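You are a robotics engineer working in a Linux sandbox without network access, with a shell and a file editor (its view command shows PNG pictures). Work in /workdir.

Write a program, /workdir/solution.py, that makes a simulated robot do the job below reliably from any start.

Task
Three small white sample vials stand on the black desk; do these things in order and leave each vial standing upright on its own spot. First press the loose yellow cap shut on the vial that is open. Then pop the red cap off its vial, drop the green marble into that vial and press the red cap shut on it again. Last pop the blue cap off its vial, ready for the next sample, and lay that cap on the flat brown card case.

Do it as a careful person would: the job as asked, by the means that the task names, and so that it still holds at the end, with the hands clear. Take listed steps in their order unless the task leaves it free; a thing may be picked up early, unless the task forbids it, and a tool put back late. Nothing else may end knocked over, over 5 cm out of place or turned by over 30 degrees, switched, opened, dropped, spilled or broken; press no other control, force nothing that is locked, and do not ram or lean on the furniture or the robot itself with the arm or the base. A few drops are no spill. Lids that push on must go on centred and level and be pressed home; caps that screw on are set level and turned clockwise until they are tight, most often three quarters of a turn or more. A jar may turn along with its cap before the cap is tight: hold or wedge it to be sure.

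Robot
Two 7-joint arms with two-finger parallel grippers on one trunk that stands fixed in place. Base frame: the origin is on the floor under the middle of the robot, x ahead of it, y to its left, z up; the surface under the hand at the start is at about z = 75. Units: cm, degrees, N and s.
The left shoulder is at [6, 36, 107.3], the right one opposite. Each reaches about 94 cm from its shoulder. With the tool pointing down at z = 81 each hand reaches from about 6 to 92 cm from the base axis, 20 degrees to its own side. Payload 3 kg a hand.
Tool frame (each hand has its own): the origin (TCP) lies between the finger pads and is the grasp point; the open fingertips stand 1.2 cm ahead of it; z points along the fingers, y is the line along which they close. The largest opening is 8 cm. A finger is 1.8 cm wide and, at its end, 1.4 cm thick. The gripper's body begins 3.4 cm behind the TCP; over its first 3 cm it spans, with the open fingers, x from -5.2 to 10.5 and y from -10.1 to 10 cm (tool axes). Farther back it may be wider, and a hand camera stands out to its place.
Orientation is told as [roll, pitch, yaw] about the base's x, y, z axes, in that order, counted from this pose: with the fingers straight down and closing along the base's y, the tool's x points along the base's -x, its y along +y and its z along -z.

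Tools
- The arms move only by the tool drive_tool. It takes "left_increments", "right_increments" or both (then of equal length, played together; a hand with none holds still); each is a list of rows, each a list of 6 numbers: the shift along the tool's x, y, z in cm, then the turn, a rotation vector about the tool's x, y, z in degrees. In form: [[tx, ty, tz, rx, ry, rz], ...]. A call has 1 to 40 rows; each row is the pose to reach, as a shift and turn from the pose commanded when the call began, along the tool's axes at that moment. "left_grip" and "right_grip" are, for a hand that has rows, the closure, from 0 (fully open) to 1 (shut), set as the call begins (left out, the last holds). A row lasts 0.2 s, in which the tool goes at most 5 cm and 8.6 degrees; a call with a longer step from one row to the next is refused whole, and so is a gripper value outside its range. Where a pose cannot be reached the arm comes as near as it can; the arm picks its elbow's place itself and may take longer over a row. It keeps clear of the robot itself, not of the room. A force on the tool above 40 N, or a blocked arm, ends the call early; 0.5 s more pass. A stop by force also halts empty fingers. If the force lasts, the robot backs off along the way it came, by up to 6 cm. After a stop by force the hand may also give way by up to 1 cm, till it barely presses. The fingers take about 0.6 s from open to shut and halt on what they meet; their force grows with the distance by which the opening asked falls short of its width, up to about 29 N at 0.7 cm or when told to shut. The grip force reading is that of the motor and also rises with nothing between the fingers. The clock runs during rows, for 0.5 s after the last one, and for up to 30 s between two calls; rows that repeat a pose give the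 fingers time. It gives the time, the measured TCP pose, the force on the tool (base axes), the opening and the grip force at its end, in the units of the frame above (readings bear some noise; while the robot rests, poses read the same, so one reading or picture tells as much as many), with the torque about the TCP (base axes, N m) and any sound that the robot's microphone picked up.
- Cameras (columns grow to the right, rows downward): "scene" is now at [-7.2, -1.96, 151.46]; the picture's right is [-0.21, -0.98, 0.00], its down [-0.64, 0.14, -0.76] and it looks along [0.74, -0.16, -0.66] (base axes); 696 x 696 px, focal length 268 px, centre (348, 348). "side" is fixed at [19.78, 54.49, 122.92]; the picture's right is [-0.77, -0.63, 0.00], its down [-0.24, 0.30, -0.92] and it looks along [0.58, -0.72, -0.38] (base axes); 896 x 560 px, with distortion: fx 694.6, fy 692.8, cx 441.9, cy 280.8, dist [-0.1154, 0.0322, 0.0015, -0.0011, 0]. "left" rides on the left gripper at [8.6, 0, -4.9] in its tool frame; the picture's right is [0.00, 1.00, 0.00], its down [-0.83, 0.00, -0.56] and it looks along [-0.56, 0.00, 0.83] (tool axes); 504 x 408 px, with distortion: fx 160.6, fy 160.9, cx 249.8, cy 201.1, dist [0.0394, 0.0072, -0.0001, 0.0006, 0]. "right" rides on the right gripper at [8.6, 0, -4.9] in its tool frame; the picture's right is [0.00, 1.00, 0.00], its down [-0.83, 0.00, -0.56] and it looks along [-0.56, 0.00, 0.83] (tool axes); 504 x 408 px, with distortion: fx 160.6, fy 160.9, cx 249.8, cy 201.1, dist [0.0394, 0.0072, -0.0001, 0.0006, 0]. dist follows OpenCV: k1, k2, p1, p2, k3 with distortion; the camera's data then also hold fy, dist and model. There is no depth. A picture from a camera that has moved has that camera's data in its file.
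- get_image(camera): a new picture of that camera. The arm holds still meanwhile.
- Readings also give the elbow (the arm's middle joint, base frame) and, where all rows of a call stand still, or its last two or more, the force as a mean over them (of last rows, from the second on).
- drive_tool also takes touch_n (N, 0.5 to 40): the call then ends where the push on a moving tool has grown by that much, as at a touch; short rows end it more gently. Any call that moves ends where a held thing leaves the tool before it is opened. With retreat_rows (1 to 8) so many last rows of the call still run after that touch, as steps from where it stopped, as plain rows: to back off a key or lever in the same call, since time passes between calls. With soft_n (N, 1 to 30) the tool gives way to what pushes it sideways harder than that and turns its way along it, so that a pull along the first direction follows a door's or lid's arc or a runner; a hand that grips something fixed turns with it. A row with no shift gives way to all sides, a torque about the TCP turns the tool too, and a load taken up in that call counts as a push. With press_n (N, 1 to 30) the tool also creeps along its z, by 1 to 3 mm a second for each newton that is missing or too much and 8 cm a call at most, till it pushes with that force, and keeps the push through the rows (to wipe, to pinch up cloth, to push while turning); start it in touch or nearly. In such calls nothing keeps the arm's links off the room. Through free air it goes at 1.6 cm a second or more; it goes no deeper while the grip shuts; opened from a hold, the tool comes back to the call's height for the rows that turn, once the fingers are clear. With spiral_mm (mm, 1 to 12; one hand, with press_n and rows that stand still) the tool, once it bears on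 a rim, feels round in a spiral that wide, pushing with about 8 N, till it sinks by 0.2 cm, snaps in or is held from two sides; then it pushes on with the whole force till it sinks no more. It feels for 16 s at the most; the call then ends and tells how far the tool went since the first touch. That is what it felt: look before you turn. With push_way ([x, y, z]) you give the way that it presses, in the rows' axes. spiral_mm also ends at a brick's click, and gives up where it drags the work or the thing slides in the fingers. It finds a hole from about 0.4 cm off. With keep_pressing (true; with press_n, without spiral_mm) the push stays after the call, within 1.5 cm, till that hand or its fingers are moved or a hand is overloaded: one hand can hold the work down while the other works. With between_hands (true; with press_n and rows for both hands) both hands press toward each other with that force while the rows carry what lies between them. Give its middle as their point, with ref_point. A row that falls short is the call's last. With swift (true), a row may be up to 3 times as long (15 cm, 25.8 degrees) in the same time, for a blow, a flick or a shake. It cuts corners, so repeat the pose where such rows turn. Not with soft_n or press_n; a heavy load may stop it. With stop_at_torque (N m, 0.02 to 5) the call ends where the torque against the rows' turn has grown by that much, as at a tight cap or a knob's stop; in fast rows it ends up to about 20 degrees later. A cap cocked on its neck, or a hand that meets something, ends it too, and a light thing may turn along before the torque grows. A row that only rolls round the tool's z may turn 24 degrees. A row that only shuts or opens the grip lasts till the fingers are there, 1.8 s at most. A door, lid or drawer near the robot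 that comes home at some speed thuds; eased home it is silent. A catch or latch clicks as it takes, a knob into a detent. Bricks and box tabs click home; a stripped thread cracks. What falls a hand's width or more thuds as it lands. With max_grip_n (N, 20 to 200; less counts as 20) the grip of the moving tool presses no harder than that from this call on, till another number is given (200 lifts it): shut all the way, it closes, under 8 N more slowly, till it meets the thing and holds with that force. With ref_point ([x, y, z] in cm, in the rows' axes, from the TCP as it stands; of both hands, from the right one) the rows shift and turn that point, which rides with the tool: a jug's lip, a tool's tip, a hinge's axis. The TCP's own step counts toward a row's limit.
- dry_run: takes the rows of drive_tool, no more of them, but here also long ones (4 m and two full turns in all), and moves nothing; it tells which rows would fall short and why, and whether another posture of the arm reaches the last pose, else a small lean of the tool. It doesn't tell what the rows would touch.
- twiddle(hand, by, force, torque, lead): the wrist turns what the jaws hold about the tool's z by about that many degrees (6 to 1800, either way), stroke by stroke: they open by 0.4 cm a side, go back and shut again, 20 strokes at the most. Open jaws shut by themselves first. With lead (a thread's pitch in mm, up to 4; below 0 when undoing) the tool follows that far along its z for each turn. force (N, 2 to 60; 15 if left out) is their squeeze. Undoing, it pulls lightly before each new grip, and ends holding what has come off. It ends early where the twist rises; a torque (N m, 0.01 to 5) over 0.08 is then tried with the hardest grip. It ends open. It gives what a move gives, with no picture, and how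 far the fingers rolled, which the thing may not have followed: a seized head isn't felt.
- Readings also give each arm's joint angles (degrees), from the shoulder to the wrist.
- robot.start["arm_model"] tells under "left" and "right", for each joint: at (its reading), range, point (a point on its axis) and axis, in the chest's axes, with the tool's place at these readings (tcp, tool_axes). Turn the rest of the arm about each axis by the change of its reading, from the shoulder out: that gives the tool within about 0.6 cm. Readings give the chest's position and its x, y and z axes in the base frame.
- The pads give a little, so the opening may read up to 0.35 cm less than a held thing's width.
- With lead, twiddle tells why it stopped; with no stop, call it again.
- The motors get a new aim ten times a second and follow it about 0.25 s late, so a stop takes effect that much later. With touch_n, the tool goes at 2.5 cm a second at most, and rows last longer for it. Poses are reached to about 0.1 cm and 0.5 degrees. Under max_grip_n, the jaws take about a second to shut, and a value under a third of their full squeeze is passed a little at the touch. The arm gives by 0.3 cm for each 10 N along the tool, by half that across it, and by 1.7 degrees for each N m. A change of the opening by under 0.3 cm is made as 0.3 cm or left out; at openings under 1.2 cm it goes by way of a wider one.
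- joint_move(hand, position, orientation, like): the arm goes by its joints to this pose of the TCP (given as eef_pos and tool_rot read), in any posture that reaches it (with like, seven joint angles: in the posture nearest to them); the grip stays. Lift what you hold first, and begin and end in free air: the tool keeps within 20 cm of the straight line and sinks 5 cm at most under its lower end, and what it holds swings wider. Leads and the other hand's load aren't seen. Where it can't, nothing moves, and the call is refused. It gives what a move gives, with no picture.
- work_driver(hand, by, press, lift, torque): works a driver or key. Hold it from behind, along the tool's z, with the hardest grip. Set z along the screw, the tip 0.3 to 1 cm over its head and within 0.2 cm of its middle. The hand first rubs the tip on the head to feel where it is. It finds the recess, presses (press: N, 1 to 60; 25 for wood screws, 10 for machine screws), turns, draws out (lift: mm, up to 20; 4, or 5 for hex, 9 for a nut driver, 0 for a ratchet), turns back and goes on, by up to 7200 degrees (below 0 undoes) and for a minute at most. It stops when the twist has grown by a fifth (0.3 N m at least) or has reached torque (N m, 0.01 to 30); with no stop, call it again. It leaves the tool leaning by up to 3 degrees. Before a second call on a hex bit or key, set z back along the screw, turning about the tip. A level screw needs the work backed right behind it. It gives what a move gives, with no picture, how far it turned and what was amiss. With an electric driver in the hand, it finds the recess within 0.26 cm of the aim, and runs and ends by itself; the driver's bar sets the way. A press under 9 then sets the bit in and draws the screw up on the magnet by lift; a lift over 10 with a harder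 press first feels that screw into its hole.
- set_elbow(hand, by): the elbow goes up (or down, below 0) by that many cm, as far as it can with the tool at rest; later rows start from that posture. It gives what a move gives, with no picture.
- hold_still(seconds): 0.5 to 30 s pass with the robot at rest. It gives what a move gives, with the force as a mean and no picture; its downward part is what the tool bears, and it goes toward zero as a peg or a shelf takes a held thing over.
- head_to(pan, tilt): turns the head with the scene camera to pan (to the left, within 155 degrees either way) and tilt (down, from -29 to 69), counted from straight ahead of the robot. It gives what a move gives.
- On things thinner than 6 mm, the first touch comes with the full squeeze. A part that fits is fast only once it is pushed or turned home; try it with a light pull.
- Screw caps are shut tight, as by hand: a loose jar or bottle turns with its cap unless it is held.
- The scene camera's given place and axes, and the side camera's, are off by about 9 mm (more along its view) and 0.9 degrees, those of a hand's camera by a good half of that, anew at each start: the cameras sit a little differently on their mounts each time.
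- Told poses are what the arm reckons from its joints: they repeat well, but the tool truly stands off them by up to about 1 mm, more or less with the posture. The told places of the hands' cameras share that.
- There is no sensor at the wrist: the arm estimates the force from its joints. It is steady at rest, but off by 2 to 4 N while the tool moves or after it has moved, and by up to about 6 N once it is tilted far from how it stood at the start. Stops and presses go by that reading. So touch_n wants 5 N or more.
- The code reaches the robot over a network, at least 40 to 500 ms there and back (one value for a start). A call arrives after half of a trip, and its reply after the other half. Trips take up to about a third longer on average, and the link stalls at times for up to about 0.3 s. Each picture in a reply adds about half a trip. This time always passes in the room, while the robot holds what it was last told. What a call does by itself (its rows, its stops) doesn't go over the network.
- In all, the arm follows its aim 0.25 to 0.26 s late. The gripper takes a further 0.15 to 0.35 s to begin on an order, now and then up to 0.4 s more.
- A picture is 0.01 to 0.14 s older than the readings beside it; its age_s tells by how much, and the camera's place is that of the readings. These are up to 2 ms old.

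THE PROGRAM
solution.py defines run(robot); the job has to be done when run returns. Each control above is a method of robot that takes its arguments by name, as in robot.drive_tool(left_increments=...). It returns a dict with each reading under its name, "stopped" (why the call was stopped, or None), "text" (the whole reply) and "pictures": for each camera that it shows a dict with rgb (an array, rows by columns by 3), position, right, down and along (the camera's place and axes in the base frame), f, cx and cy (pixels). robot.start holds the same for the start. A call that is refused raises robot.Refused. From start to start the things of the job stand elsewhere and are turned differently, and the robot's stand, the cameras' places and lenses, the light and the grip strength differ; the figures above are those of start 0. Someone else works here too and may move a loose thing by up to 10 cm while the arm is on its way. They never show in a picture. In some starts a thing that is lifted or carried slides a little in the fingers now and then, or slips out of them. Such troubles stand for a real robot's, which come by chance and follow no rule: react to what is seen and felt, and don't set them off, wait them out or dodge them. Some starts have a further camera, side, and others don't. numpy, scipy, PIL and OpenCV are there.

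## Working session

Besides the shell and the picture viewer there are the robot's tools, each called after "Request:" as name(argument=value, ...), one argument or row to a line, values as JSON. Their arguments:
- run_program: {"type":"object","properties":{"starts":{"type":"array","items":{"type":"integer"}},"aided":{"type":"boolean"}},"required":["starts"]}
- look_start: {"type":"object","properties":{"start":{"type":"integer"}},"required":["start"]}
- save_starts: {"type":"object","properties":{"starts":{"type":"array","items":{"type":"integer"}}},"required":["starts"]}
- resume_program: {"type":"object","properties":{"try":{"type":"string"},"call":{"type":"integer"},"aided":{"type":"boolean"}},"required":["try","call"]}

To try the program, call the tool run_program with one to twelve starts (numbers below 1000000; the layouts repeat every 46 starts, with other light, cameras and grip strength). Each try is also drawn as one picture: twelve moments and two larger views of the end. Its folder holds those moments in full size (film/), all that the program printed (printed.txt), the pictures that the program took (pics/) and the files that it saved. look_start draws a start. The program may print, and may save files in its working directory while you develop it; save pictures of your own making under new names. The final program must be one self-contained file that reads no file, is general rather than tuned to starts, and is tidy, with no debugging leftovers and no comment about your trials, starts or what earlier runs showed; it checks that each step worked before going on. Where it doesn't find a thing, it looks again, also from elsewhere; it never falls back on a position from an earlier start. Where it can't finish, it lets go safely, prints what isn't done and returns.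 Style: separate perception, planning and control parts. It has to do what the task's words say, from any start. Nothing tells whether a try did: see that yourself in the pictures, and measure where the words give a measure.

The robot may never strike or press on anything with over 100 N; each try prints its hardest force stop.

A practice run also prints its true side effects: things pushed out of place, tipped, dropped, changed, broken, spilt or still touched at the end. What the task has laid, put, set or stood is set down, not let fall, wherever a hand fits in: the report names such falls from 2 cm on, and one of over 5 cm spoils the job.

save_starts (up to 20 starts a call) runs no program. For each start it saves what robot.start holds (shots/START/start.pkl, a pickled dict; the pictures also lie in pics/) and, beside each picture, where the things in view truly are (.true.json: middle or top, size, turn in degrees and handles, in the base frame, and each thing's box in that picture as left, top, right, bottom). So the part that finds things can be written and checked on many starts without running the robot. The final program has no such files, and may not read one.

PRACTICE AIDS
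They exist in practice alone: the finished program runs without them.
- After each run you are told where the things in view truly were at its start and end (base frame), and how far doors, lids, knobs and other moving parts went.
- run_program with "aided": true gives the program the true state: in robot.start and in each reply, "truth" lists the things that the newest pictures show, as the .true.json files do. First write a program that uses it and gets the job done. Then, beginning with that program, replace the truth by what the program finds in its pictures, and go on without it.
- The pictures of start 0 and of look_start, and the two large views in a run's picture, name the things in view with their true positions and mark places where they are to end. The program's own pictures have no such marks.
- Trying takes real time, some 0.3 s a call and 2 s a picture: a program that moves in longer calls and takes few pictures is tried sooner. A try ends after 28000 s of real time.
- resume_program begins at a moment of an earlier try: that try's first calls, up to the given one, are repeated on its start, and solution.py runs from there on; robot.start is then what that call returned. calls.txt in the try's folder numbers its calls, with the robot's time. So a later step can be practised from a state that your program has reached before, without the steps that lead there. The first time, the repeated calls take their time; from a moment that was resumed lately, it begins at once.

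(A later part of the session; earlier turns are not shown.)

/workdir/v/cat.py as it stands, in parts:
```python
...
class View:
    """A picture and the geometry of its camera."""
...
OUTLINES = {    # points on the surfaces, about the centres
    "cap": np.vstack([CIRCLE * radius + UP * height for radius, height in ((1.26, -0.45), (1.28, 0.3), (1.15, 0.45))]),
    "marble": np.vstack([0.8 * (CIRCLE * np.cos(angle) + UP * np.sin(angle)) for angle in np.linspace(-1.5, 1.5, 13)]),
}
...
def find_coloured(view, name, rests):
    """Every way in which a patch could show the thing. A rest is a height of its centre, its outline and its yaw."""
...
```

Request:
run_program(
  starts=[40,41,42,43,44,45,240648,126171,742891,979189],
)

```text
start 40: the program ran to its end; ended at 444 s after 265 calls; force stops 0; side effects: none; picture: runs/030_start40/film.png
truly, at the start (base frame, cm): sample vial middle [59.4, -8.5, 77.0], turned -135.0 degrees; sample vial middle [67.9, 9.9, 77.0], turned -135.0 degrees; marble middle [64.8, 2.4, 75.8], turned -40.0 degrees; sample top [67.9, 9.9, 75.4], turned -135.0 degrees; sample vial middle [60.5, 1.8, 77.0], turned -135.0 degrees; card case middle [77.1, 17.3, 75.6], turned -37.0 degrees; tablet wake button middle [42.1, -34.4, 94.9], slid to -0.0 (shut 0.0, open 0.3); monitor middle [81.6, -21.6, 98.2], turned -137.0 degrees; tablet middle [43.0, -26.8, 85.1], turned -121.0 degrees; monitor power button middle [71.0, -23.4, 76.5], slid to -0.0 (shut 0.0, open 0.3); sample vial lid middle [67.9, 9.9, 79.5], turned -135.0 degrees; skate helmet middle [82.4, 40.0, 81.7], turned -135.0 degrees; sample vial lid middle [67.9, -8.5, 75.4], turned -135.0 degrees; old phone middle [87.0, 38.9, 133.6], turned -120.0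 degrees; sample vial lid middle [60.5, 1.8, 79.5], turned -135.0 degrees; spiky ball middle [77.3, 58.2, 78.2], turned -135.0 degrees
truly, at the end (base frame, cm): sample vial middle [59.4, -8.5, 77.0], turned -135.0 degrees; sample vial middle [67.8, 10.0, 77.0], turned -131.0 degrees; marble middle [67.9, 10.0, 76.2], turned -104.0 degrees; sample top [67.8, 10.0, 75.4], turned -131.0 degrees; sample vial middle [60.6, 1.8, 77.0], turned -135.0 degrees; card case middle [77.1, 17.3, 75.6], turned -37.0 degrees; tablet wake button middle [42.1, -34.4, 94.9], slid to -0.0 (shut 0.0, open 0.3); tablet middle [43.0, -26.8, 85.1], turned -121.0 degrees; monitor middle [81.6, -21.6, 98.2], turned -137.0 degrees; sample vial lid middle [59.4, -8.5, 79.5], turned -179.0 degrees; monitor power button middle [71.0, -23.4, 76.5], slid to -0.0 (shut 0.0, open 0.3); sample vial lid middle [67.8, 10.0, 79.5], turned -157.0 degrees
truly, parts that move: tablet wake button slides from 0 (shut) to 3 (open) mm: -0 at the start, -0 to -0 on the way, -0 at the end; monitor power button slides from 0 (shut) to 3 (open) mm: -0 at the start, -0 to -0 on the way, -0 at the end; computer backup button slides from 0 (shut) to 3 (open) mm: -0 at the start, -0 to -0 on the way, -0 at the end
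Setback: the marble is not where it was.
The job is done.

start 41: the program ran to its end; ended at 452 s after 253 calls; force stops 0; side effects: none; picture: runs/030_start41/film.png
truly, at the start (base frame, cm): sample vial middle [62.9, -19.1, 77.0], turned -135.0 degrees; sample vial middle [71.4, -0.7, 77.0], turned -135.0 degrees; marble middle [82.2, -3.0, 75.8], turned 49.0 degrees; sample top [71.4, -0.7, 75.4], turned -135.0 degrees; sample vial middle [64.0, -8.8, 77.0], turned -135.0 degrees; card case middle [75.1, -11.0, 75.6], turned 176.0 degrees; tablet wake button middle [45.6, -45.0, 94.9], slid to -0.0 (shut 0.0, open 0.3); tablet middle [46.6, -37.4, 85.1], turned -121.0 degrees; sample vial lid middle [71.4, -0.7, 79.5], turned -135.0 degrees; sample vial lid middle [64.0, -8.8, 79.5], turned -135.0 degrees; sample vial lid middle [71.4, -19.1, 75.4], turned -135.0 degrees; monitor middle [85.2, -32.2, 98.2], turned -137.0 degrees; skate helmet middle [85.9, 29.4, 81.7], turned -135.0 degrees; monitor power button middle [74.5, -34.0, 76.5], slid to -0.0 (shut 0.0, open 0.3); old phone middle [90.5, 28.3, 133.6], turned -120.0 degrees
truly, at the end (base frame, cm): sample vial middle [62.9, -19.1, 77.0], turned -135.0 degrees; sample vial middle [71.5, -0.6, 77.0], turned -134.0 degrees; marble middle [71.5, -0.6, 76.2], turned 62.0 degrees; sample top [71.5, -0.6, 75.4], turned -134.0 degrees; sample vial middle [63.8, -8.8, 77.0], turned -136.0 degrees; card case middle [75.1, -11.0, 75.6], turned 176.0 degrees; tablet wake button middle [45.6, -45.0, 94.9], slid to -0.0 (shut 0.0, open 0.3); tablet middle [46.6, -37.4, 85.1], turned -121.0 degrees; sample vial lid middle [62.9, -19.1, 79.5], turned -157.0 degrees; monitor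 middle [85.2, -32.2, 98.2], turned -137.0 degrees; monitor power button middle [74.5, -34.0, 76.5], slid to -0.0 (shut 0.0, open 0.3)
truly, parts that move: tablet wake button slides from 0 (shut) to 3 (open) mm: -0 at the start, -0 to -0 on the way, -0 at the end; monitor power button slides from 0 (shut) to 3 (open) mm: -0 at the start, -0 to -0 on the way, -0 at the end; computer backup button slides from 0 (shut) to 3 (open) mm: -0 at the start, -0 to -0 on the way, -0 at the end; computer power button slides from 0 (shut) to 3 (open) mm: -0 at the start, -0 to -0 on the way, -0 at the end
The job is done.

start 42: the program ran to its end; ended at 421 s after 243 calls; force stops 0; side effects: none; picture: runs/030_start42/film.png
truly, at the start (base frame, cm): sample vial middle [62.9, -12.0, 77.0], turned -135.0 degrees; sample vial middle [71.4, 6.4, 77.0], turned -135.0 degrees; marble middle [84.3, 13.0, 75.8], turned -25.0 degrees; sample top [71.4, 6.4, 75.4], turned -135.0 degrees; sample vial middle [64.0, -1.8, 77.0], turned -135.0 degrees; card case middle [80.0, -1.5, 75.6], turned -155.0 degrees; tablet wake button middle [45.6, -37.9, 94.9], slid to -0.0 (shut 0.0, open 0.3); tablet middle [46.6, -30.3, 85.1], turned -121.0 degrees; monitor middle [85.2, -25.1, 98.2], turned -137.0 degrees; sample vial lid middle [64.0, -1.8, 79.5], turned -135.0 degrees; monitor power button middle [74.5, -26.9, 76.5], slid to -0.0 (shut 0.0, open 0.3); sample vial lid middle [71.4, -12.0, 75.4], turned -135.0 degrees; sample vial lid middle [71.4, 6.4, 79.5], turned -135.0 degrees
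truly, at the end (base frame, cm): sample vial middle [62.9, -11.9, 77.0], turned -135.0 degrees; sample vial middle [71.4, 6.4, 77.0], turned -135.0 degrees; marble middle [71.4, 6.4, 76.2], turned -9.0 degrees; sample top [71.4, 6.4, 75.4], turned -135.0 degrees; sample vial middle [64.0, -1.8, 77.0], turned -135.0 degrees; card case middle [80.0, -1.4, 75.6], turned -155.0 degrees; tablet wake button middle [45.6, -37.9, 94.9], slid to -0.0 (shut 0.0, open 0.3); tablet middle [46.6, -30.3, 85.1], turned -121.0 degrees; sample vial lid middle [62.9, -11.9, 79.5], turned -168.0 degrees; monitor middle [85.2, -25.1, 98.2], turned -137.0 degrees
truly, parts that move: tablet wake button slides from 0 (shut) to 3 (open) mm: -0 at the start, -0 to -0 on the way, -0 at the end; monitor power button slides from 0 (shut) to 3 (open) mm: -0 at the start, -0 to -0 on the way, -0 at the end; computer backup button slides from 0 (shut) to 3 (open) mm: -0 at the start, -0 to -0 on the way, -0 at the end; computer power button slides from 0 (shut) to 3 (open) mm: -0 at the start, -0 to -0 on the way, -0 at the end
The job is done.

start 43: the program ran to its end; ended at 365 s after 235 calls; force stops 0; side effects: none; picture: runs/030_start43/film.png
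truly, at the start (base frame, cm): sample vial middle [62.9, -19.1, 77.0], turned -135.0 degrees; sample vial middle [71.4, -0.7, 77.0], turned -135.0 degrees; marble middle [77.3, 8.4, 75.8], turned 93.0 degrees; sample top [71.4, -0.7, 75.4], turned -135.0 degrees; sample vial middle [64.0, -8.8, 77.0], turned -135.0 degrees; card case middle [83.9, -4.2, 75.6], turned -146.0 degrees; tablet wake button middle [45.6, -45.0, 94.9], slid to -0.0 (shut 0.0, open 0.3); tablet middle [46.6, -37.4, 85.1], turned -121.0 degrees; sample vial lid middle [71.4, -0.7, 79.5], turned -135.0 degrees; monitor middle [85.2, -32.2, 98.2], turned -137.0 degrees; sample vial lid middle [64.0, -8.8, 79.5], turned -135.0 degrees; monitor power button middle [74.5, -34.0, 76.5], slid to -0.0 (shut 0.0, open 0.3); sample vial lid middle [71.4, -19.1, 75.4], turned -135.0 degrees; old phone middle [90.5, 28.3, 133.6], turned -120.0 degrees; skate helmet middle [85.9, 29.4, 81.7], turned -135.0 degrees
truly, at the end (base frame, cm): sample vial middle [62.9, -19.0, 77.0], turned -135.0 degrees; sample vial middle [71.0, 0.0, 77.0], turned -139.0 degrees; marble middle [71.0, 0.0, 76.2], turned 80.0 degrees; sample top [71.0, 0.0, 75.4], turned -139.0 degrees; sample vial middle [64.0, -8.9, 77.0], turned -135.0 degrees; card case middle [83.9, -4.2, 75.6], turned -146.0 degrees; tablet wake button middle [45.6, -45.0, 94.9], slid to -0.0 (shut 0.0, open 0.3); tablet middle [46.6, -37.4, 85.1], turned -121.0 degrees; sample vial lid middle [62.9, -19.0, 79.5], turned -157.0 degrees; monitor middle [85.2, -32.2, 98.2], turned -137.0 degrees; monitor power button middle [74.5, -34.0, 76.5], slid to -0.0 (shut 0.0, open 0.3)
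truly, parts that move: tablet wake button slides from 0 (shut) to 3 (open) mm: -0 at the start, -0 to -0 on the way, -0 at the end; monitor power button slides from 0 (shut) to 3 (open) mm: -0 at the start, -0 to -0 on the way, -0 at the end; computer backup button slides from 0 (shut) to 3 (open) mm: -0 at the start, -0 to -0 on the way, -0 at the end; computer power button slides from 0 (shut) to 3 (open) mm: -0 at the start, -0 to -0 on the way, -0 at the end
The job is done.

start 44: the program ran to its end; ended at 464 s after 260 calls; force stops 0; side effects: none; picture: runs/030_start44/film.png
truly, at the start (base frame, cm): sample vial middle [66.5, -8.5, 77.0], turned -135.0 degrees; sample vial middle [75.0, 9.9, 77.0], turned -135.0 degrees; marble middle [87.6, 7.4, 75.8], turned -164.0 degrees; sample top [75.0, 9.9, 75.4], turned -135.0 degrees; sample vial middle [67.5, 1.8, 77.0], turned -135.0 degrees; card case middle [78.0, -0.6, 75.6], turned 13.0 degrees; tablet wake button middle [49.2, -34.4, 94.9], slid to -0.0 (shut 0.0, open 0.3); tablet middle [50.1, -26.8, 85.1], turned -121.0 degrees; monitor middle [88.7, -21.6, 98.2], turned -137.0 degrees; monitor power button middle [78.0, -23.4, 76.5], slid to -0.0 (shut 0.0, open 0.3); sample vial lid middle [67.5, 1.8, 79.5], turned -135.0 degrees; sample vial lid middle [75.0, 9.9, 79.5], turned -135.0 degrees; sample vial lid middle [75.0, -8.5, 75.4], turned -135.0 degrees
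truly, at the end (base frame, cm): sample vial middle [66.4, -8.5, 77.0], turned -135.0 degrees; sample vial middle [74.9, 9.9, 77.0], turned -137.0 degrees; marble middle [74.9, 9.9, 76.2], turned -132.0 degrees; sample top [74.9, 9.9, 75.4], turned -137.0 degrees; sample vial middle [67.5, 1.8, 77.0], turned -134.0 degrees; card case middle [78.1, -0.6, 75.6], turned 13.0 degrees; tablet wake button middle [49.2, -34.4, 94.9], slid to -0.0 (shut 0.0, open 0.3); tablet middle [50.1, -26.8, 85.1], turned -121.0 degrees; sample vial lid middle [66.4, -8.5, 79.5], turned -108.0 degrees
truly, parts that move: tablet wake button slides from 0 (shut) to 3 (open) mm: -0 at the start, -0 to -0 on the way, -0 at the end; monitor power button slides from 0 (shut) to 3 (open) mm: -0 at the start, -0 to -0 on the way, -0 at the end; computer backup button slides from 0 (shut) to 3 (open) mm: -0 at the start, -0 to -0 on the way, -0 at the end; computer power button slides from 0 (shut) to 3 (open) mm: -0 at the start, -0 to -0 on the way, -0 at the end
The job is done.

start 45: the program ran to its end; ended at 395 s after 248 calls; force stops 0; side effects: none; picture: runs/030_start45/film.png
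truly, at the start (base frame, cm): sample vial middle [62.9, -12.0, 77.0], turned -135.0 degrees; sample vial middle [71.4, 6.4, 77.0], turned -135.0 degrees; marble middle [75.3, 11.3, 75.8], turned -113.0 degrees; sample top [71.4, 6.4, 75.4], turned -135.0 degrees; sample vial middle [64.0, -1.8, 77.0], turned -135.0 degrees; card case middle [78.5, -0.3, 75.6], turned -22.0 degrees; tablet wake button middle [45.6, -37.9, 94.9], slid to -0.0 (shut 0.0, open 0.3); tablet middle [46.6, -30.3, 85.1], turned -121.0 degrees; monitor middle [85.2, -25.1, 98.2], turned -137.0 degrees; sample vial lid middle [71.4, 6.4, 79.5], turned -135.0 degrees; sample vial lid middle [64.0, -1.8, 79.5], turned -135.0 degrees; sample vial lid middle [71.4, -12.0, 75.4], turned -135.0 degrees; monitor power button middle [74.5, -26.9, 76.5], slid to -0.0 (shut 0.0, open 0.3); skate helmet middle [85.9, 36.4, 81.7], turned -135.0 degrees; old phone middle [90.5, 35.4, 133.6], turned -120.0 degrees
truly, at the end (base frame, cm): sample vial middle [63.0, -11.8, 77.0], turned -135.0 degrees; sample vial middle [71.4, 6.7, 77.0], turned -134.0 degrees; marble middle [71.4, 6.7, 76.2], turned -103.0 degrees; sample top [71.4, 6.7, 75.4], turned -134.0 degrees; sample vial middle [63.9, -1.8, 77.0], turned -134.0 degrees; card case middle [78.5, -0.3, 75.6], turned -22.0 degrees; tablet wake button middle [45.6, -37.9, 94.9], slid to -0.0 (shut 0.0, open 0.3); tablet middle [46.6, -30.3, 85.1], turned -121.0 degrees; sample vial lid middle [63.0, -11.8, 79.5], turned -168.0 degrees; monitor middle [85.2, -25.1, 98.2], turned -137.0 degrees
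truly, parts that move: tablet wake button slides from 0 (shut) to 3 (open) mm: -0 at the start, -0 to -0 on the way, -0 at the end; monitor power button slides from 0 (shut) to 3 (open) mm: -0 at the start, -0 to -0 on the way, -0 at the end; computer backup button slides from 0 (shut) to 3 (open) mm: -0 at the start, -0 to -0 on the way, -0 at the end
The job is done.

start 240648: the program ran to its end; ended at 386 s after 243 calls; force stops 0; side effects: none; picture: runs/030_start240648/film.png
truly, at the start (base frame, cm): sample vial middle [59.4, -8.5, 77.0], turned -135.0 degrees; sample vial middle [67.9, 9.9, 77.0], turned -135.0 degrees; marble middle [90.2, 13.0, 75.8], turned 162.0 degrees; sample top [67.9, 9.9, 75.4], turned -135.0 degrees; sample vial middle [60.5, 1.8, 77.0], turned -135.0 degrees; card case middle [80.7, 1.4, 75.6], turned -56.0 degrees; tablet wake button middle [42.1, -34.4, 94.9], slid to -0.0 (shut 0.0, open 0.3); tablet middle [43.0, -26.8, 85.1], turned -121.0 degrees; sample vial lid middle [67.9, 9.9, 79.5], turned -135.0 degrees; skate helmet middle [82.4, 40.0, 81.7], turned -135.0 degrees; monitor middle [81.6, -21.6, 98.2], turned -137.0 degrees; sample vial lid middle [60.5, 1.8, 79.5], turned -135.0 degrees; old phone middle [87.0, 38.9, 133.6], turned -120.0 degrees; monitor power button middle [71.0, -23.4, 76.5], slid to -0.0 (shut 0.0, open 0.3); sample vial lid middle [67.9, -8.5, 75.4], turned -135.0 degrees; spiky ball middle [77.3, 58.2, 78.2], turned -135.0 degrees
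truly, at the end (base frame, cm): sample vial middle [59.3, -8.5, 77.0], turned -135.0 degrees; sample vial middle [67.4, 10.2, 77.0], turned -136.0 degrees; marble middle [67.4, 10.2, 76.2], turned -130.0 degrees; sample top [67.4, 10.2, 75.4], turned -136.0 degrees; sample vial middle [60.4, 1.7, 77.0], turned -135.0 degrees; card case middle [80.7, 1.4, 75.6], turned -56.0 degrees; tablet wake button middle [42.1, -34.4, 94.9], slid to -0.0 (shut 0.0, open 0.3); tablet middle [43.0, -26.8, 85.1], turned -121.0 degrees; monitor middle [81.6, -21.6, 98.2], turned -137.0 degrees; sample vial lid middle [59.3, -8.5, 79.5], turned -143.0 degrees; monitor power button middle [71.0, -23.4, 76.5], slid to -0.0 (shut 0.0, open 0.3); sample vial lid middle [67.4, 10.2, 79.5], turned -170.0 degrees
truly, parts that move: tablet wake button slides from 0 (shut) to 3 (open) mm: -0 at the start, -0 to -0 on the way, -0 at the end; monitor power button slides from 0 (shut) to 3 (open) mm: -0 at the start, -0 to -0 on the way, -0 at the end; computer backup button slides from 0 (shut) to 3 (open) mm: -0 at the start, -0 to -0 on the way, -0 at the end; computer power button slides from 0 (shut) to 3 (open) mm: -0 at the start, -0 to -0 on the way, -0 at the end
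The job is done.

start 126171: the program ran to its end; ended at 418 s after 250 calls; force stops 0; side effects: none; picture: runs/030_start126171/film.png
truly, at the start (base frame, cm): sample vial middle [48.0, 31.0, 77.0], turned -90.0 degrees; sample vial middle [41.0, 50.0, 77.0], turned -90.0 degrees; marble middle [38.2, 57.7, 75.8], turned 96.0 degrees; sample top [41.0, 50.0, 75.4], turned -90.0 degrees; sample vial middle [41.5, 39.0, 77.0], turned -90.0 degrees; card case middle [48.6, 52.9, 75.6], turned -25.0 degrees; tablet wake button middle [54.1, 0.4, 94.9], slid to -0.0 (shut 0.0, open 0.3); tablet middle [49.4, 6.5, 85.1], turned -76.0 degrees; sample vial lid middle [41.0, 50.0, 79.5], turned -90.0 degrees; sample vial lid middle [41.5, 39.0, 79.5], turned -90.0 degrees; monitor middle [73.0, 37.4, 98.2], turned -92.0 degrees; sample vial lid middle [54.0, 37.0, 75.4], turned -90.0 degrees; computer backup button middle [67.0, 73.8, 92.2], slid to -0.0 (shut 0.0, open 0.3); skate helmet middle [30.0, 81.5, 81.7], turned -90.0 degrees
truly, at the end (base frame, cm): sample vial middle [48.0, 31.0, 77.0], turned -90.0 degrees; sample vial middle [41.0, 49.8, 77.0], turned -100.0 degrees; marble middle [41.0, 49.8, 76.2], turned 72.0 degrees; sample top [41.0, 49.8, 75.4], turned -100.0 degrees; sample vial middle [41.6, 39.1, 77.0], turned -90.0 degrees; card case middle [48.6, 52.9, 75.6], turned -25.0 degrees; sample vial lid middle [41.6, 39.1, 79.5], turned -90.0 degrees; monitor middle [73.0, 37.4, 98.2], turned -92.0 degrees; sample vial lid middle [48.0, 31.0, 79.5], turned -62.0 degrees; tablet wake button middle [54.1, 0.4, 94.9], slid to -0.0 (shut 0.0, open 0.3); computer backup button middle [67.0, 73.8, 92.2], slid to -0.0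 (shut 0.0, open 0.3); monitor power button middle [66.7, 28.6, 76.5], slid to -0.0 (shut 0.0, open 0.3)
truly, parts that move: tablet wake button slides from 0 (shut) to 3 (open) mm: -0 at the start, -0 to -0 on the way, -0 at the end; computer backup button slides from 0 (shut) to 3 (open) mm: -0 at the start, -0 to -0 on the way, -0 at the end; monitor power button slides from 0 (shut) to 3 (open) mm: -0 at the start, -0 to -0 on the way, -0 at the end; computer power button slides from 0 (shut) to 3 (open) mm: -0 at the start, -0 to -0 on the way, -0 at the end
Setback: a move was cut short (stopped in row 9 (left hand): the held thing left the tool; the commanded pose is now the measured one).
Setback: no way to take the red cap to its place.
Setback: no way to take the red cap to its place.
Setback: no way to take the red cap to its place.
Setback: no way to take the red cap to its place.
Setback: no way to take the red cap to its place.
Setback: no way to take the red cap to its place.
Setback: no way to take the red cap to its place.
Setback: no way to take the red cap to its place.
Not done: press the red cap shut; pop the blue cap off; lay the blue cap on the card case; see that the vials stand upright.

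start 742891: the program ran to its end; ended at 475 s after 281 calls; force stops 0; side effects: none; picture: runs/030_start742891/film.png
truly, at the start (base frame, cm): sample vial middle [70.0, -12.0, 77.0], turned -135.0 degrees; sample vial middle [78.5, 6.4, 77.0], turned -135.0 degrees; marble middle [81.0, 12.5, 75.8], turned -95.0 degrees; sample top [78.5, 6.4, 75.4], turned -135.0 degrees; sample vial middle [71.1, -1.8, 77.0], turned -135.0 degrees; card case middle [93.6, 7.9, 75.6], turned 29.0 degrees; tablet wake button middle [52.7, -37.9, 94.9], slid to -0.0 (shut 0.0, open 0.3); tablet middle [53.6, -30.3, 85.1], turned -121.0 degrees; monitor middle [92.2, -25.1, 98.2], turned -137.0 degrees; sample vial lid middle [71.1, -1.8, 79.5], turned -135.0 degrees; monitor power button middle [81.6, -26.9, 76.5], slid to -0.0 (shut 0.0, open 0.3); sample vial lid middle [78.5, -12.0, 75.4], turned -135.0 degrees
truly, at the end (base frame, cm): sample vial middle [70.0, -12.0, 77.0], turned -135.0 degrees; sample vial middle [78.6, 6.7, 77.0], turned -130.0 degrees; marble middle [78.6, 6.7, 76.2], turned -97.0 degrees; sample top [78.6, 6.7, 75.4], turned -130.0 degrees; sample vial middle [71.0, -1.7, 77.0], turned -135.0 degrees; card case middle [93.6, 7.9, 75.6], turned 29.0 degrees; tablet wake button middle [52.7, -37.9, 94.9], slid to -0.0 (shut 0.0, open 0.3); tablet middle [53.6, -30.3, 85.1], turned -121.0 degrees; sample vial lid middle [70.0, -12.0, 79.5], turned -169.0 degrees
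truly, parts that move: tablet wake button slides from 0 (shut) to 3 (open) mm: -0 at the start, -0 to -0 on the way, -0 at the end; monitor power button slides from 0 (shut) to 3 (open) mm: -0 at the start, -0 to -0 on the way, -0 at the end; computer backup button slides from 0 (shut) to 3 (open) mm: -0 at the start, -0 to -0 on the way, -0 at the end; computer power button slides from 0 (shut) to 3 (open) mm: -0 at the start, -0 to -0 on the way, -0 at the end
The job is done.

start 979189: the program ran to its end; ended at 394 s after 249 calls; force stops 0; side effects: none; picture: runs/030_start979189/film.png
truly, at the start (base frame, cm): sample vial middle [66.5, -8.5, 77.0], turned -135.0 degrees; sample vial middle [75.0, 9.9, 77.0], turned -135.0 degrees; marble middle [88.1, 21.4, 75.8], turned -41.0 degrees; sample top [75.0, 9.9, 75.4], turned -135.0 degrees; sample vial middle [67.5, 1.8, 77.0], turned -135.0 degrees; card case middle [80.7, -2.2, 75.6], turned -151.0 degrees; tablet wake button middle [49.2, -34.4, 94.9], slid to -0.0 (shut 0.0, open 0.3); tablet middle [50.1, -26.8, 85.1], turned -121.0 degrees; monitor middle [88.7, -21.6, 98.2], turned -137.0 degrees; monitor power button middle [78.0, -23.4, 76.5], slid to -0.0 (shut 0.0, open 0.3); sample vial lid middle [67.5, 1.8, 79.5], turned -135.0 degrees; sample vial lid middle [75.0, 9.9, 79.5], turned -135.0 degrees; sample vial lid middle [75.0, -8.5, 75.4], turned -135.0 degrees
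truly, at the end (base frame, cm): sample vial middle [66.4, -8.3, 77.0], turned -135.0 degrees; sample vial middle [75.0, 9.9, 77.0], turned -134.0 degrees; marble middle [74.9, 9.9, 76.2], turned -28.0 degrees; sample top [75.0, 9.9, 75.4], turned -134.0 degrees; sample vial middle [67.5, 1.8, 77.0], turned -135.0 degrees; card case middle [80.7, -2.2, 75.6], turned -151.0 degrees; tablet wake button middle [49.2, -34.4, 94.9], slid to -0.0 (shut 0.0, open 0.3); tablet middle [50.1, -26.8, 85.1], turned -121.0 degrees; sample vial lid middle [66.4, -8.3, 79.5], turned -168.0 degrees
truly, parts that move: tablet wake button slides from 0 (shut) to 3 (open) mm: -0 at the start, -0 to -0 on the way, -0 at the end; monitor power button slides from 0 (shut) to 3 (open) mm: -0 at the start, -0 to -0 on the way, -0 at the end; computer backup button slides from 0 (shut) to 3 (open) mm: -0 at the start, -0 to -0 on the way, -0 at the end; computer power button slides from 0 (shut) to 3 (open) mm: -0 at the start, -0 to -0 on the way, -0 at the end
The job is done.
```

```bash
cd /workdir && cp solution.py solution_v9.py; python endcheck.py '030_*'; ls runs/030_start126171/pics | tail -8; tail -30 runs/030_start126171/calls.txt | cut -c1-160
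```

```text
030_start40 blue cap on card at [-0.3  1.3] (card half 3.25, 4.5) merits 0.82 0.99 red [67.8 10. ] 0.98 yellow [59.3 -8.5] 0.94
030_start41 blue cap on card at [-0.2  0. ] (card half 3.25, 4.5) merits 0.99 1.00 red [71.9 -0.4] 0.92 yellow [ 63.2 -18.7] 0.94
030_start42 blue cap on card at [ 0.1 -0.2] (card half 3.25, 4.5) merits 1.00 0.99 red [71.4  7. ] 0.98 yellow [ 62.5 -11.7] 0.97
030_start43 blue cap on card at [-0.1  0.1] (card half 3.25, 4.5) merits 0.93 1.00 red [70.5  0.2] 0.96 yellow [ 62.5 -18.9] 0.93
030_start44 blue cap on card at [0.2 0.1] (card half 3.25, 4.5) merits 0.99 0.99 red [74.6 10.6] 0.94 yellow [65.9 -8.1] 0.96
030_start45 blue cap on card at [-0.2 -0. ] (card half 3.25, 4.5) merits 0.98 1.00 red [71.7  6.8] 0.97 yellow [ 63.2 -11.8] 0.90
030_start126171 blue cap on card at [-4.1  7. ] (card half 3.25, 4.5) merits 0.97 0.41 red [42.   2.9] 0.82 yellow [47.5 31.3] 0.95
030_start240648 blue cap on card at [-0.1  0.2] (card half 3.25, 4.5) merits 0.99 1.00 red [67.7 10.3] 0.94 yellow [59.5 -8.4] 0.98
030_start742891 blue cap on card at [-1.3  2.4] (card half 3.25, 4.5) merits 0.97 0.77 red [78.   6.9] 0.99 yellow [ 69.2 -12.4] 0.95
030_start979189 blue cap on card at [ 0.  -0.4] (card half 3.25, 4.5) merits 0.99 1.00 red [74.9 10.2] 0.99 yellow [66.3 -8.2] 0.83
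282_right.json
282_right.png
283_right.json
283_right.png
284_right.json
284_right.png
285_right.json
285_right.png
221 353.4 s joint_move
222 353.4 s get_image
223 355.9 s drive_tool
224 357.3 s joint_move
225 358.6 s joint_move
226 360.9 s joint_move
227 362.1 s joint_move
228 364.1 s joint_move
229 365.4 s joint_move
230 365.4 s get_image
231 368.2 s joint_move
232 368.3 s get_image
233 370.7 s joint_move
234 372.4 s joint_move
235 372.5 s get_image
236 374.3 s joint_move
237 376.1 s joint_move
238 378.0 s joint_move
239 378.1 s get_image
240 382.6 s get_image
241 386.8 s get_image
242 390.9 s get_image
243 395.1 s get_image
244 399.4 s get_image
245 403.6 s get_image
246 407.6 s get_image
247 411.7 s get_image
248 413.8 s joint_move
249 416.0 s joint_move
250 417.5 s joint_move
```

View /workdir/v/end.png

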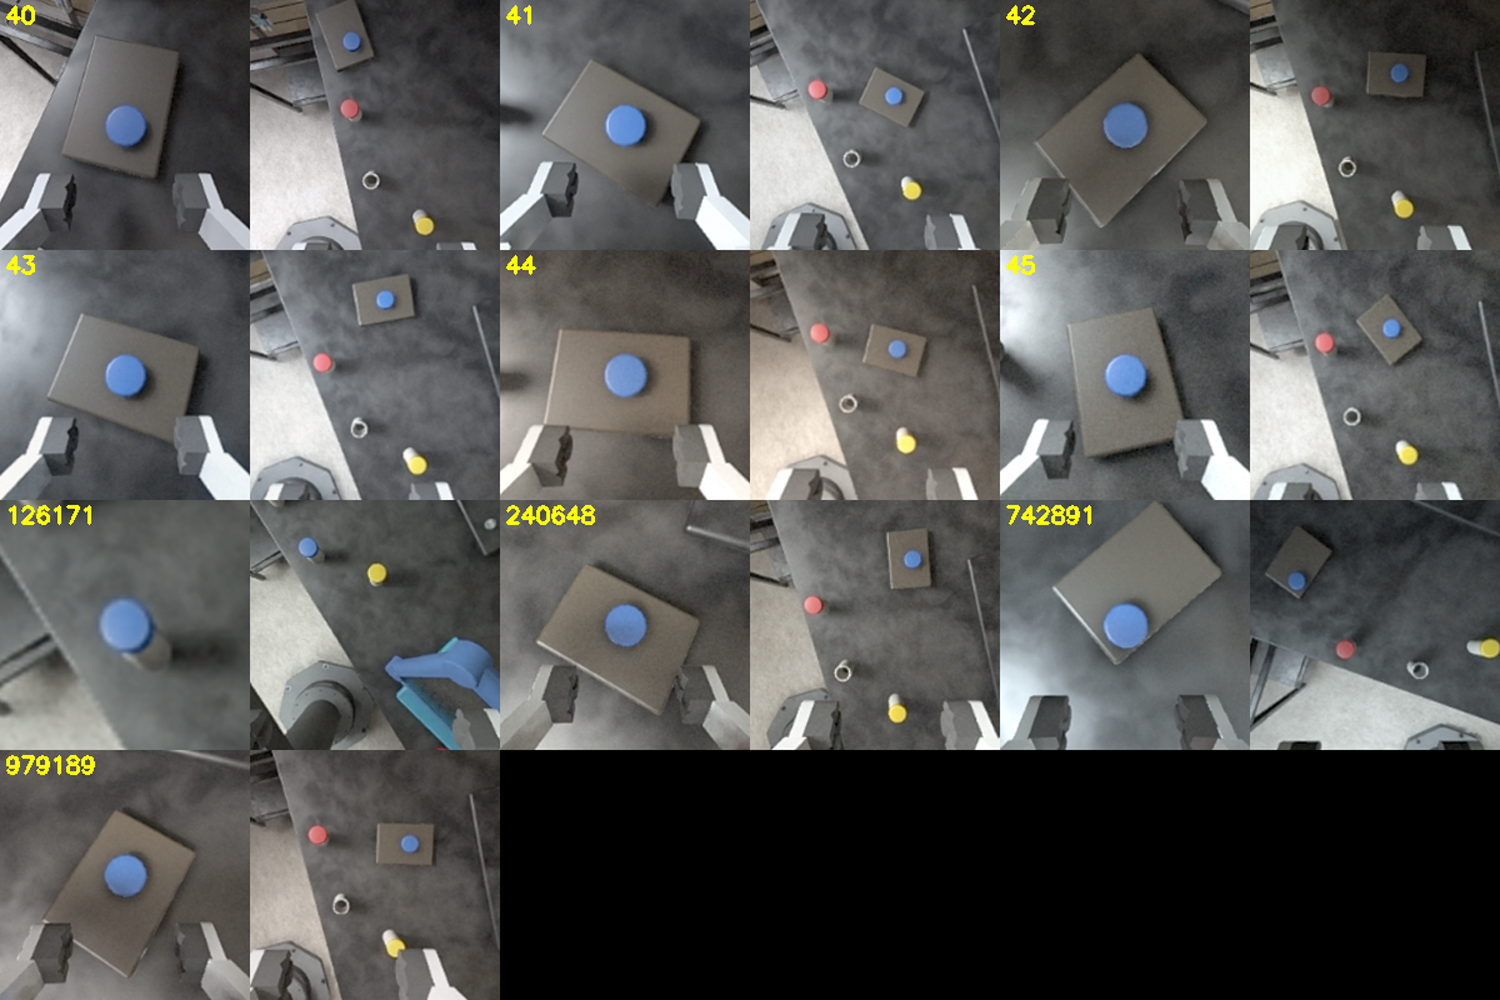

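View /workdir/runs/030_start126171/film.png

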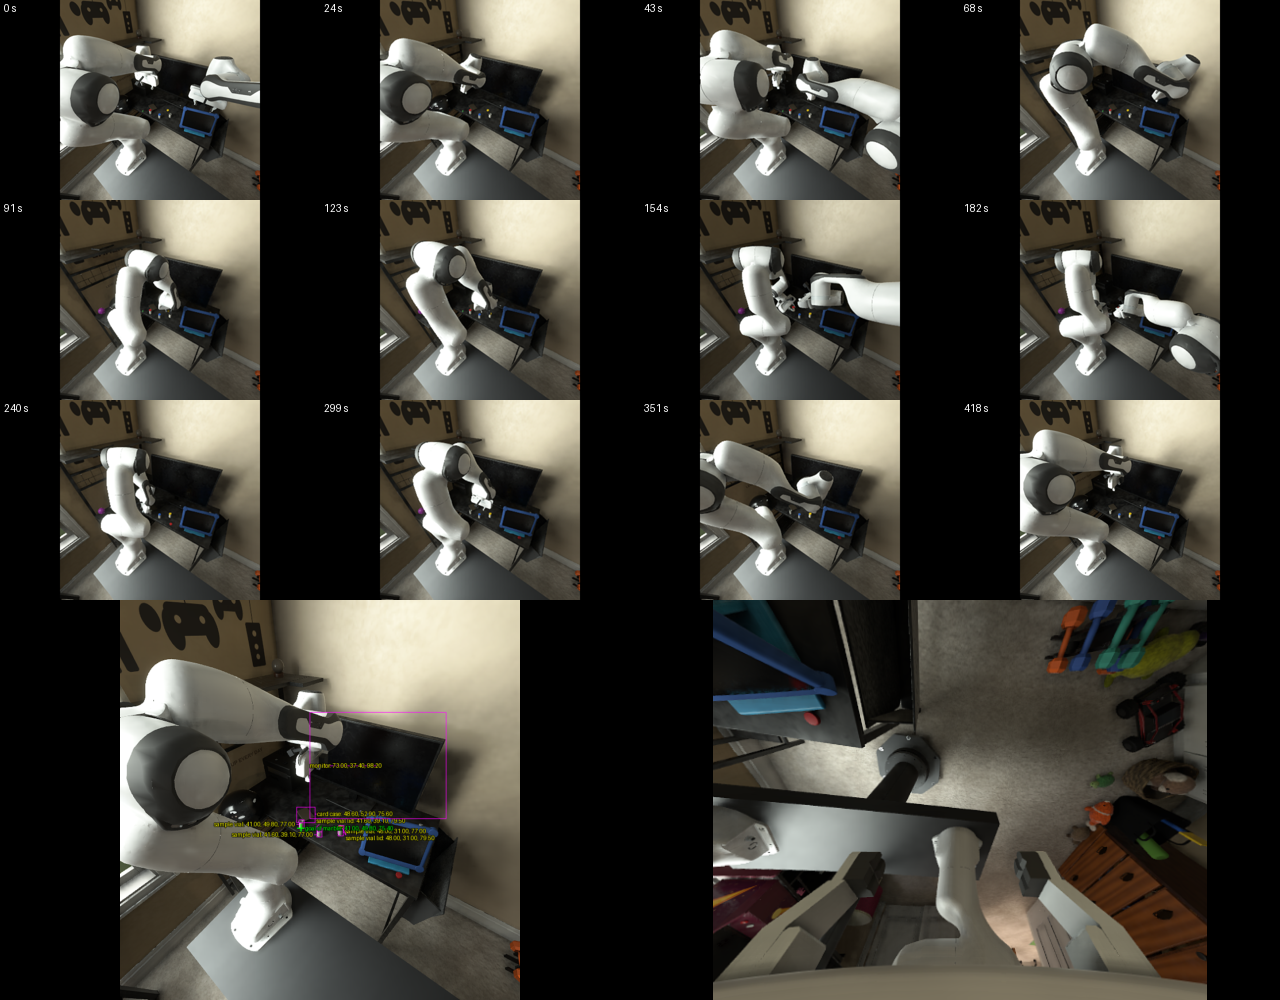

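```bash
cd /workdir && ls runs/030_start126171/pics/*.png | xargs -n1 basename | tr '\n' ' '; sed -n 205,222p runs/030_start126171/calls.txt; cat > /tmp/v.py <<'EOF'
import sys; sys.path.insert(0,'/workdir')
from replay import *
import json
def load(f):
    j=json.load(open(f[:-4]+'.json')); p={k:np.array(v) if isinstance(v,list) else v for k,v in j.items()}
    p['rgb']=cv2.imread(f)[...,::-1]; return View('left',p,np.zeros(6))
F=[f for f in sorted(glob.glob('/workdir/runs/030_start126171/pics/*.png')) if 'left' in f or 'right' in f]
for f in F:
    v=load(f); fs=[x for x in find_coloured(v,'red cap',[(75.45,OUTLINES['cap'],None)]) if x.merit>.6]
    b=max(fs,key=lambda x:x.merit,default=None)
    print(f[-13:],v.told.position.round(0),b and (b.centre.round(1),round(b.merit,2)))
EOF
python /tmp/v.py | tail -32
```

```text
000_left.png 000_right.png 000_scene.png 000_side.png 006_left.png 011_left.png 013_left.png 018_left.png 028_right.png 031_right.png 034_right.png 040_right.png 053_left.png 057_left.png 064_left.png 066_left.png 068_left.png 076_left.png 080_left.png 090_left.png 095_left.png 098_left.png 100_left.png 133_left.png 140_left.png 157_right.png 163_right.png 173_left.png 176_left.png 178_left.png 183_left.png 187_left.png 191_left.png 197_left.png 199_left.png 201_left.png 208_left.png 214_left.png 220_left.png 229_right.png 236_right.png 247_left.png 249_left.png 253_left.png 258_left.png 266_right.png 268_right.png 272_right.png 276_right.png 277_right.png 278_right.png 279_right.png 281_right.png 282_right.png 283_right.png 284_right.png 285_right.png 205 328.0 s joint_move
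206 330.0 s joint_move
207 331.5 s joint_move
208 332.7 s joint_move
209 334.4 s joint_move
210 335.9 s joint_move
211 336.9 s joint_move
212 336.9 s get_image
213 339.1 s joint_move
214 339.1 s get_image
215 342.0 s joint_move
216 344.1 s joint_move
217 346.2 s joint_move
218 346.2 s get_image
219 349.1 s joint_move
220 351.2 s joint_move
221 353.4 s joint_move
222 353.4 s get_image
157_right.png [42. 26. 87.] None
163_right.png [39. 26. 89.] (array([40.8, 26.5, 75.4]), np.float64(0.99))
/173_left.png [33. 61. 91.] None
/176_left.png [33. 61. 86.] None
/178_left.png [33. 61. 84.] None
/183_left.png [39. 52. 91.] None
/187_left.png [38. 55. 89.] None
/191_left.png [40. 52. 91.] None
/197_left.png [39. 20. 91.] (array([40.7, 25.4, 75.4]), np.float64(0.95))
/199_left.png [39. 20. 86.] (array([40.7, 25.4, 75.4]), np.float64(0.97))
/201_left.png [39. 20. 84.] (array([40.7, 25.3, 75.4]), np.float64(0.97))
/208_left.png [41. 33. 93.] None
/214_left.png [38. 38. 94.] None
/220_left.png [36. 38. 94.] None
229_right.png [38. 37. 94.] None
236_right.png [33. 25. 94.] None
/247_left.png [ 35.  55. 108.] (array([41.3,  1.2, 75.4]), np.float64(0.92))
/249_left.png [ 30.  52. 108.] (array([41.3,  1.3, 75.4]), np.float64(0.99))
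/253_left.png [ 41.  15. 108.] None
/258_left.png [ 43.  27. 112.] None
266_right.png [ 26.  21. 108.] (array([42.2, -0.6, 75.4]), np.float64(0.96))
268_right.png [ 31.   6. 108.] None
272_right.png [ 55.  15. 108.] (array([42.5,  0.3, 75.4]), np.float64(0.93))
276_right.png [ 44.  26. 112.] (array([41.6,  0. , 75.4]), np.float64(0.94))
277_right.png [ 44.  26. 112.] (array([41.7,  0. , 75.4]), np.float64(0.97))
278_right.png [ 44.  26. 112.] (array([41.7,  0. , 75.4]), np.float64(0.97))
279_right.png [ 44.  26. 112.] (array([41.7,  0. , 75.4]), np.float64(0.97))
281_right.png [ 44.  26. 112.] (array([41.7,  0. , 75.4]), np.float64(0.97))
282_right.png [ 44.  26. 112.] (array([41.7,  0. , 75.4]), np.float64(0.97))
283_right.png [ 44.  26. 112.] (array([41.7,  0. , 75.4]), np.float64(0.97))
284_right.png [ 44.  26. 112.] (array([41.7,  0. , 75.4]), np.float64(0.97))
285_right.png [ 44.  26. 112.] (array([41.7,  0. , 75.4]), np.float64(0.97))
```

```bash
cd /workdir && python - <<'EOF'
import cv2,numpy as np
r='runs/030_start126171/pics/'
ims=[]
for n in ('006_left','040_right','201_left','208_left','247_left','276_right'):
    im=(255*(cv2.imread(r+n+'.png')/255.)**.7).astype(np.uint8); cv2.putText(im,n,(4,16),0,.55,(0,255,255),1); ims.append(im)
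cv2.imwrite('v/a.png',np.vstack([np.hstack(ims[:3]),np.hstack(ims[3:])]))
EOF
sed -n 176,192p runs/030_start126171/calls.txt
```

```text
176 282.3 s get_image
177 284.6 s joint_move
178 286.3 s joint_move
179 288.0 s joint_move
180 289.8 s joint_move
181 291.5 s joint_move
182 291.5 s get_image
183 293.7 s joint_move
184 295.3 s joint_move
185 296.9 s joint_move
186 298.6 s joint_move
187 298.6 s get_image
188 300.3 s joint_move
189 301.5 s joint_move
190 303.7 s joint_move
191 305.1 s joint_move
192 306.4 s joint_move
```

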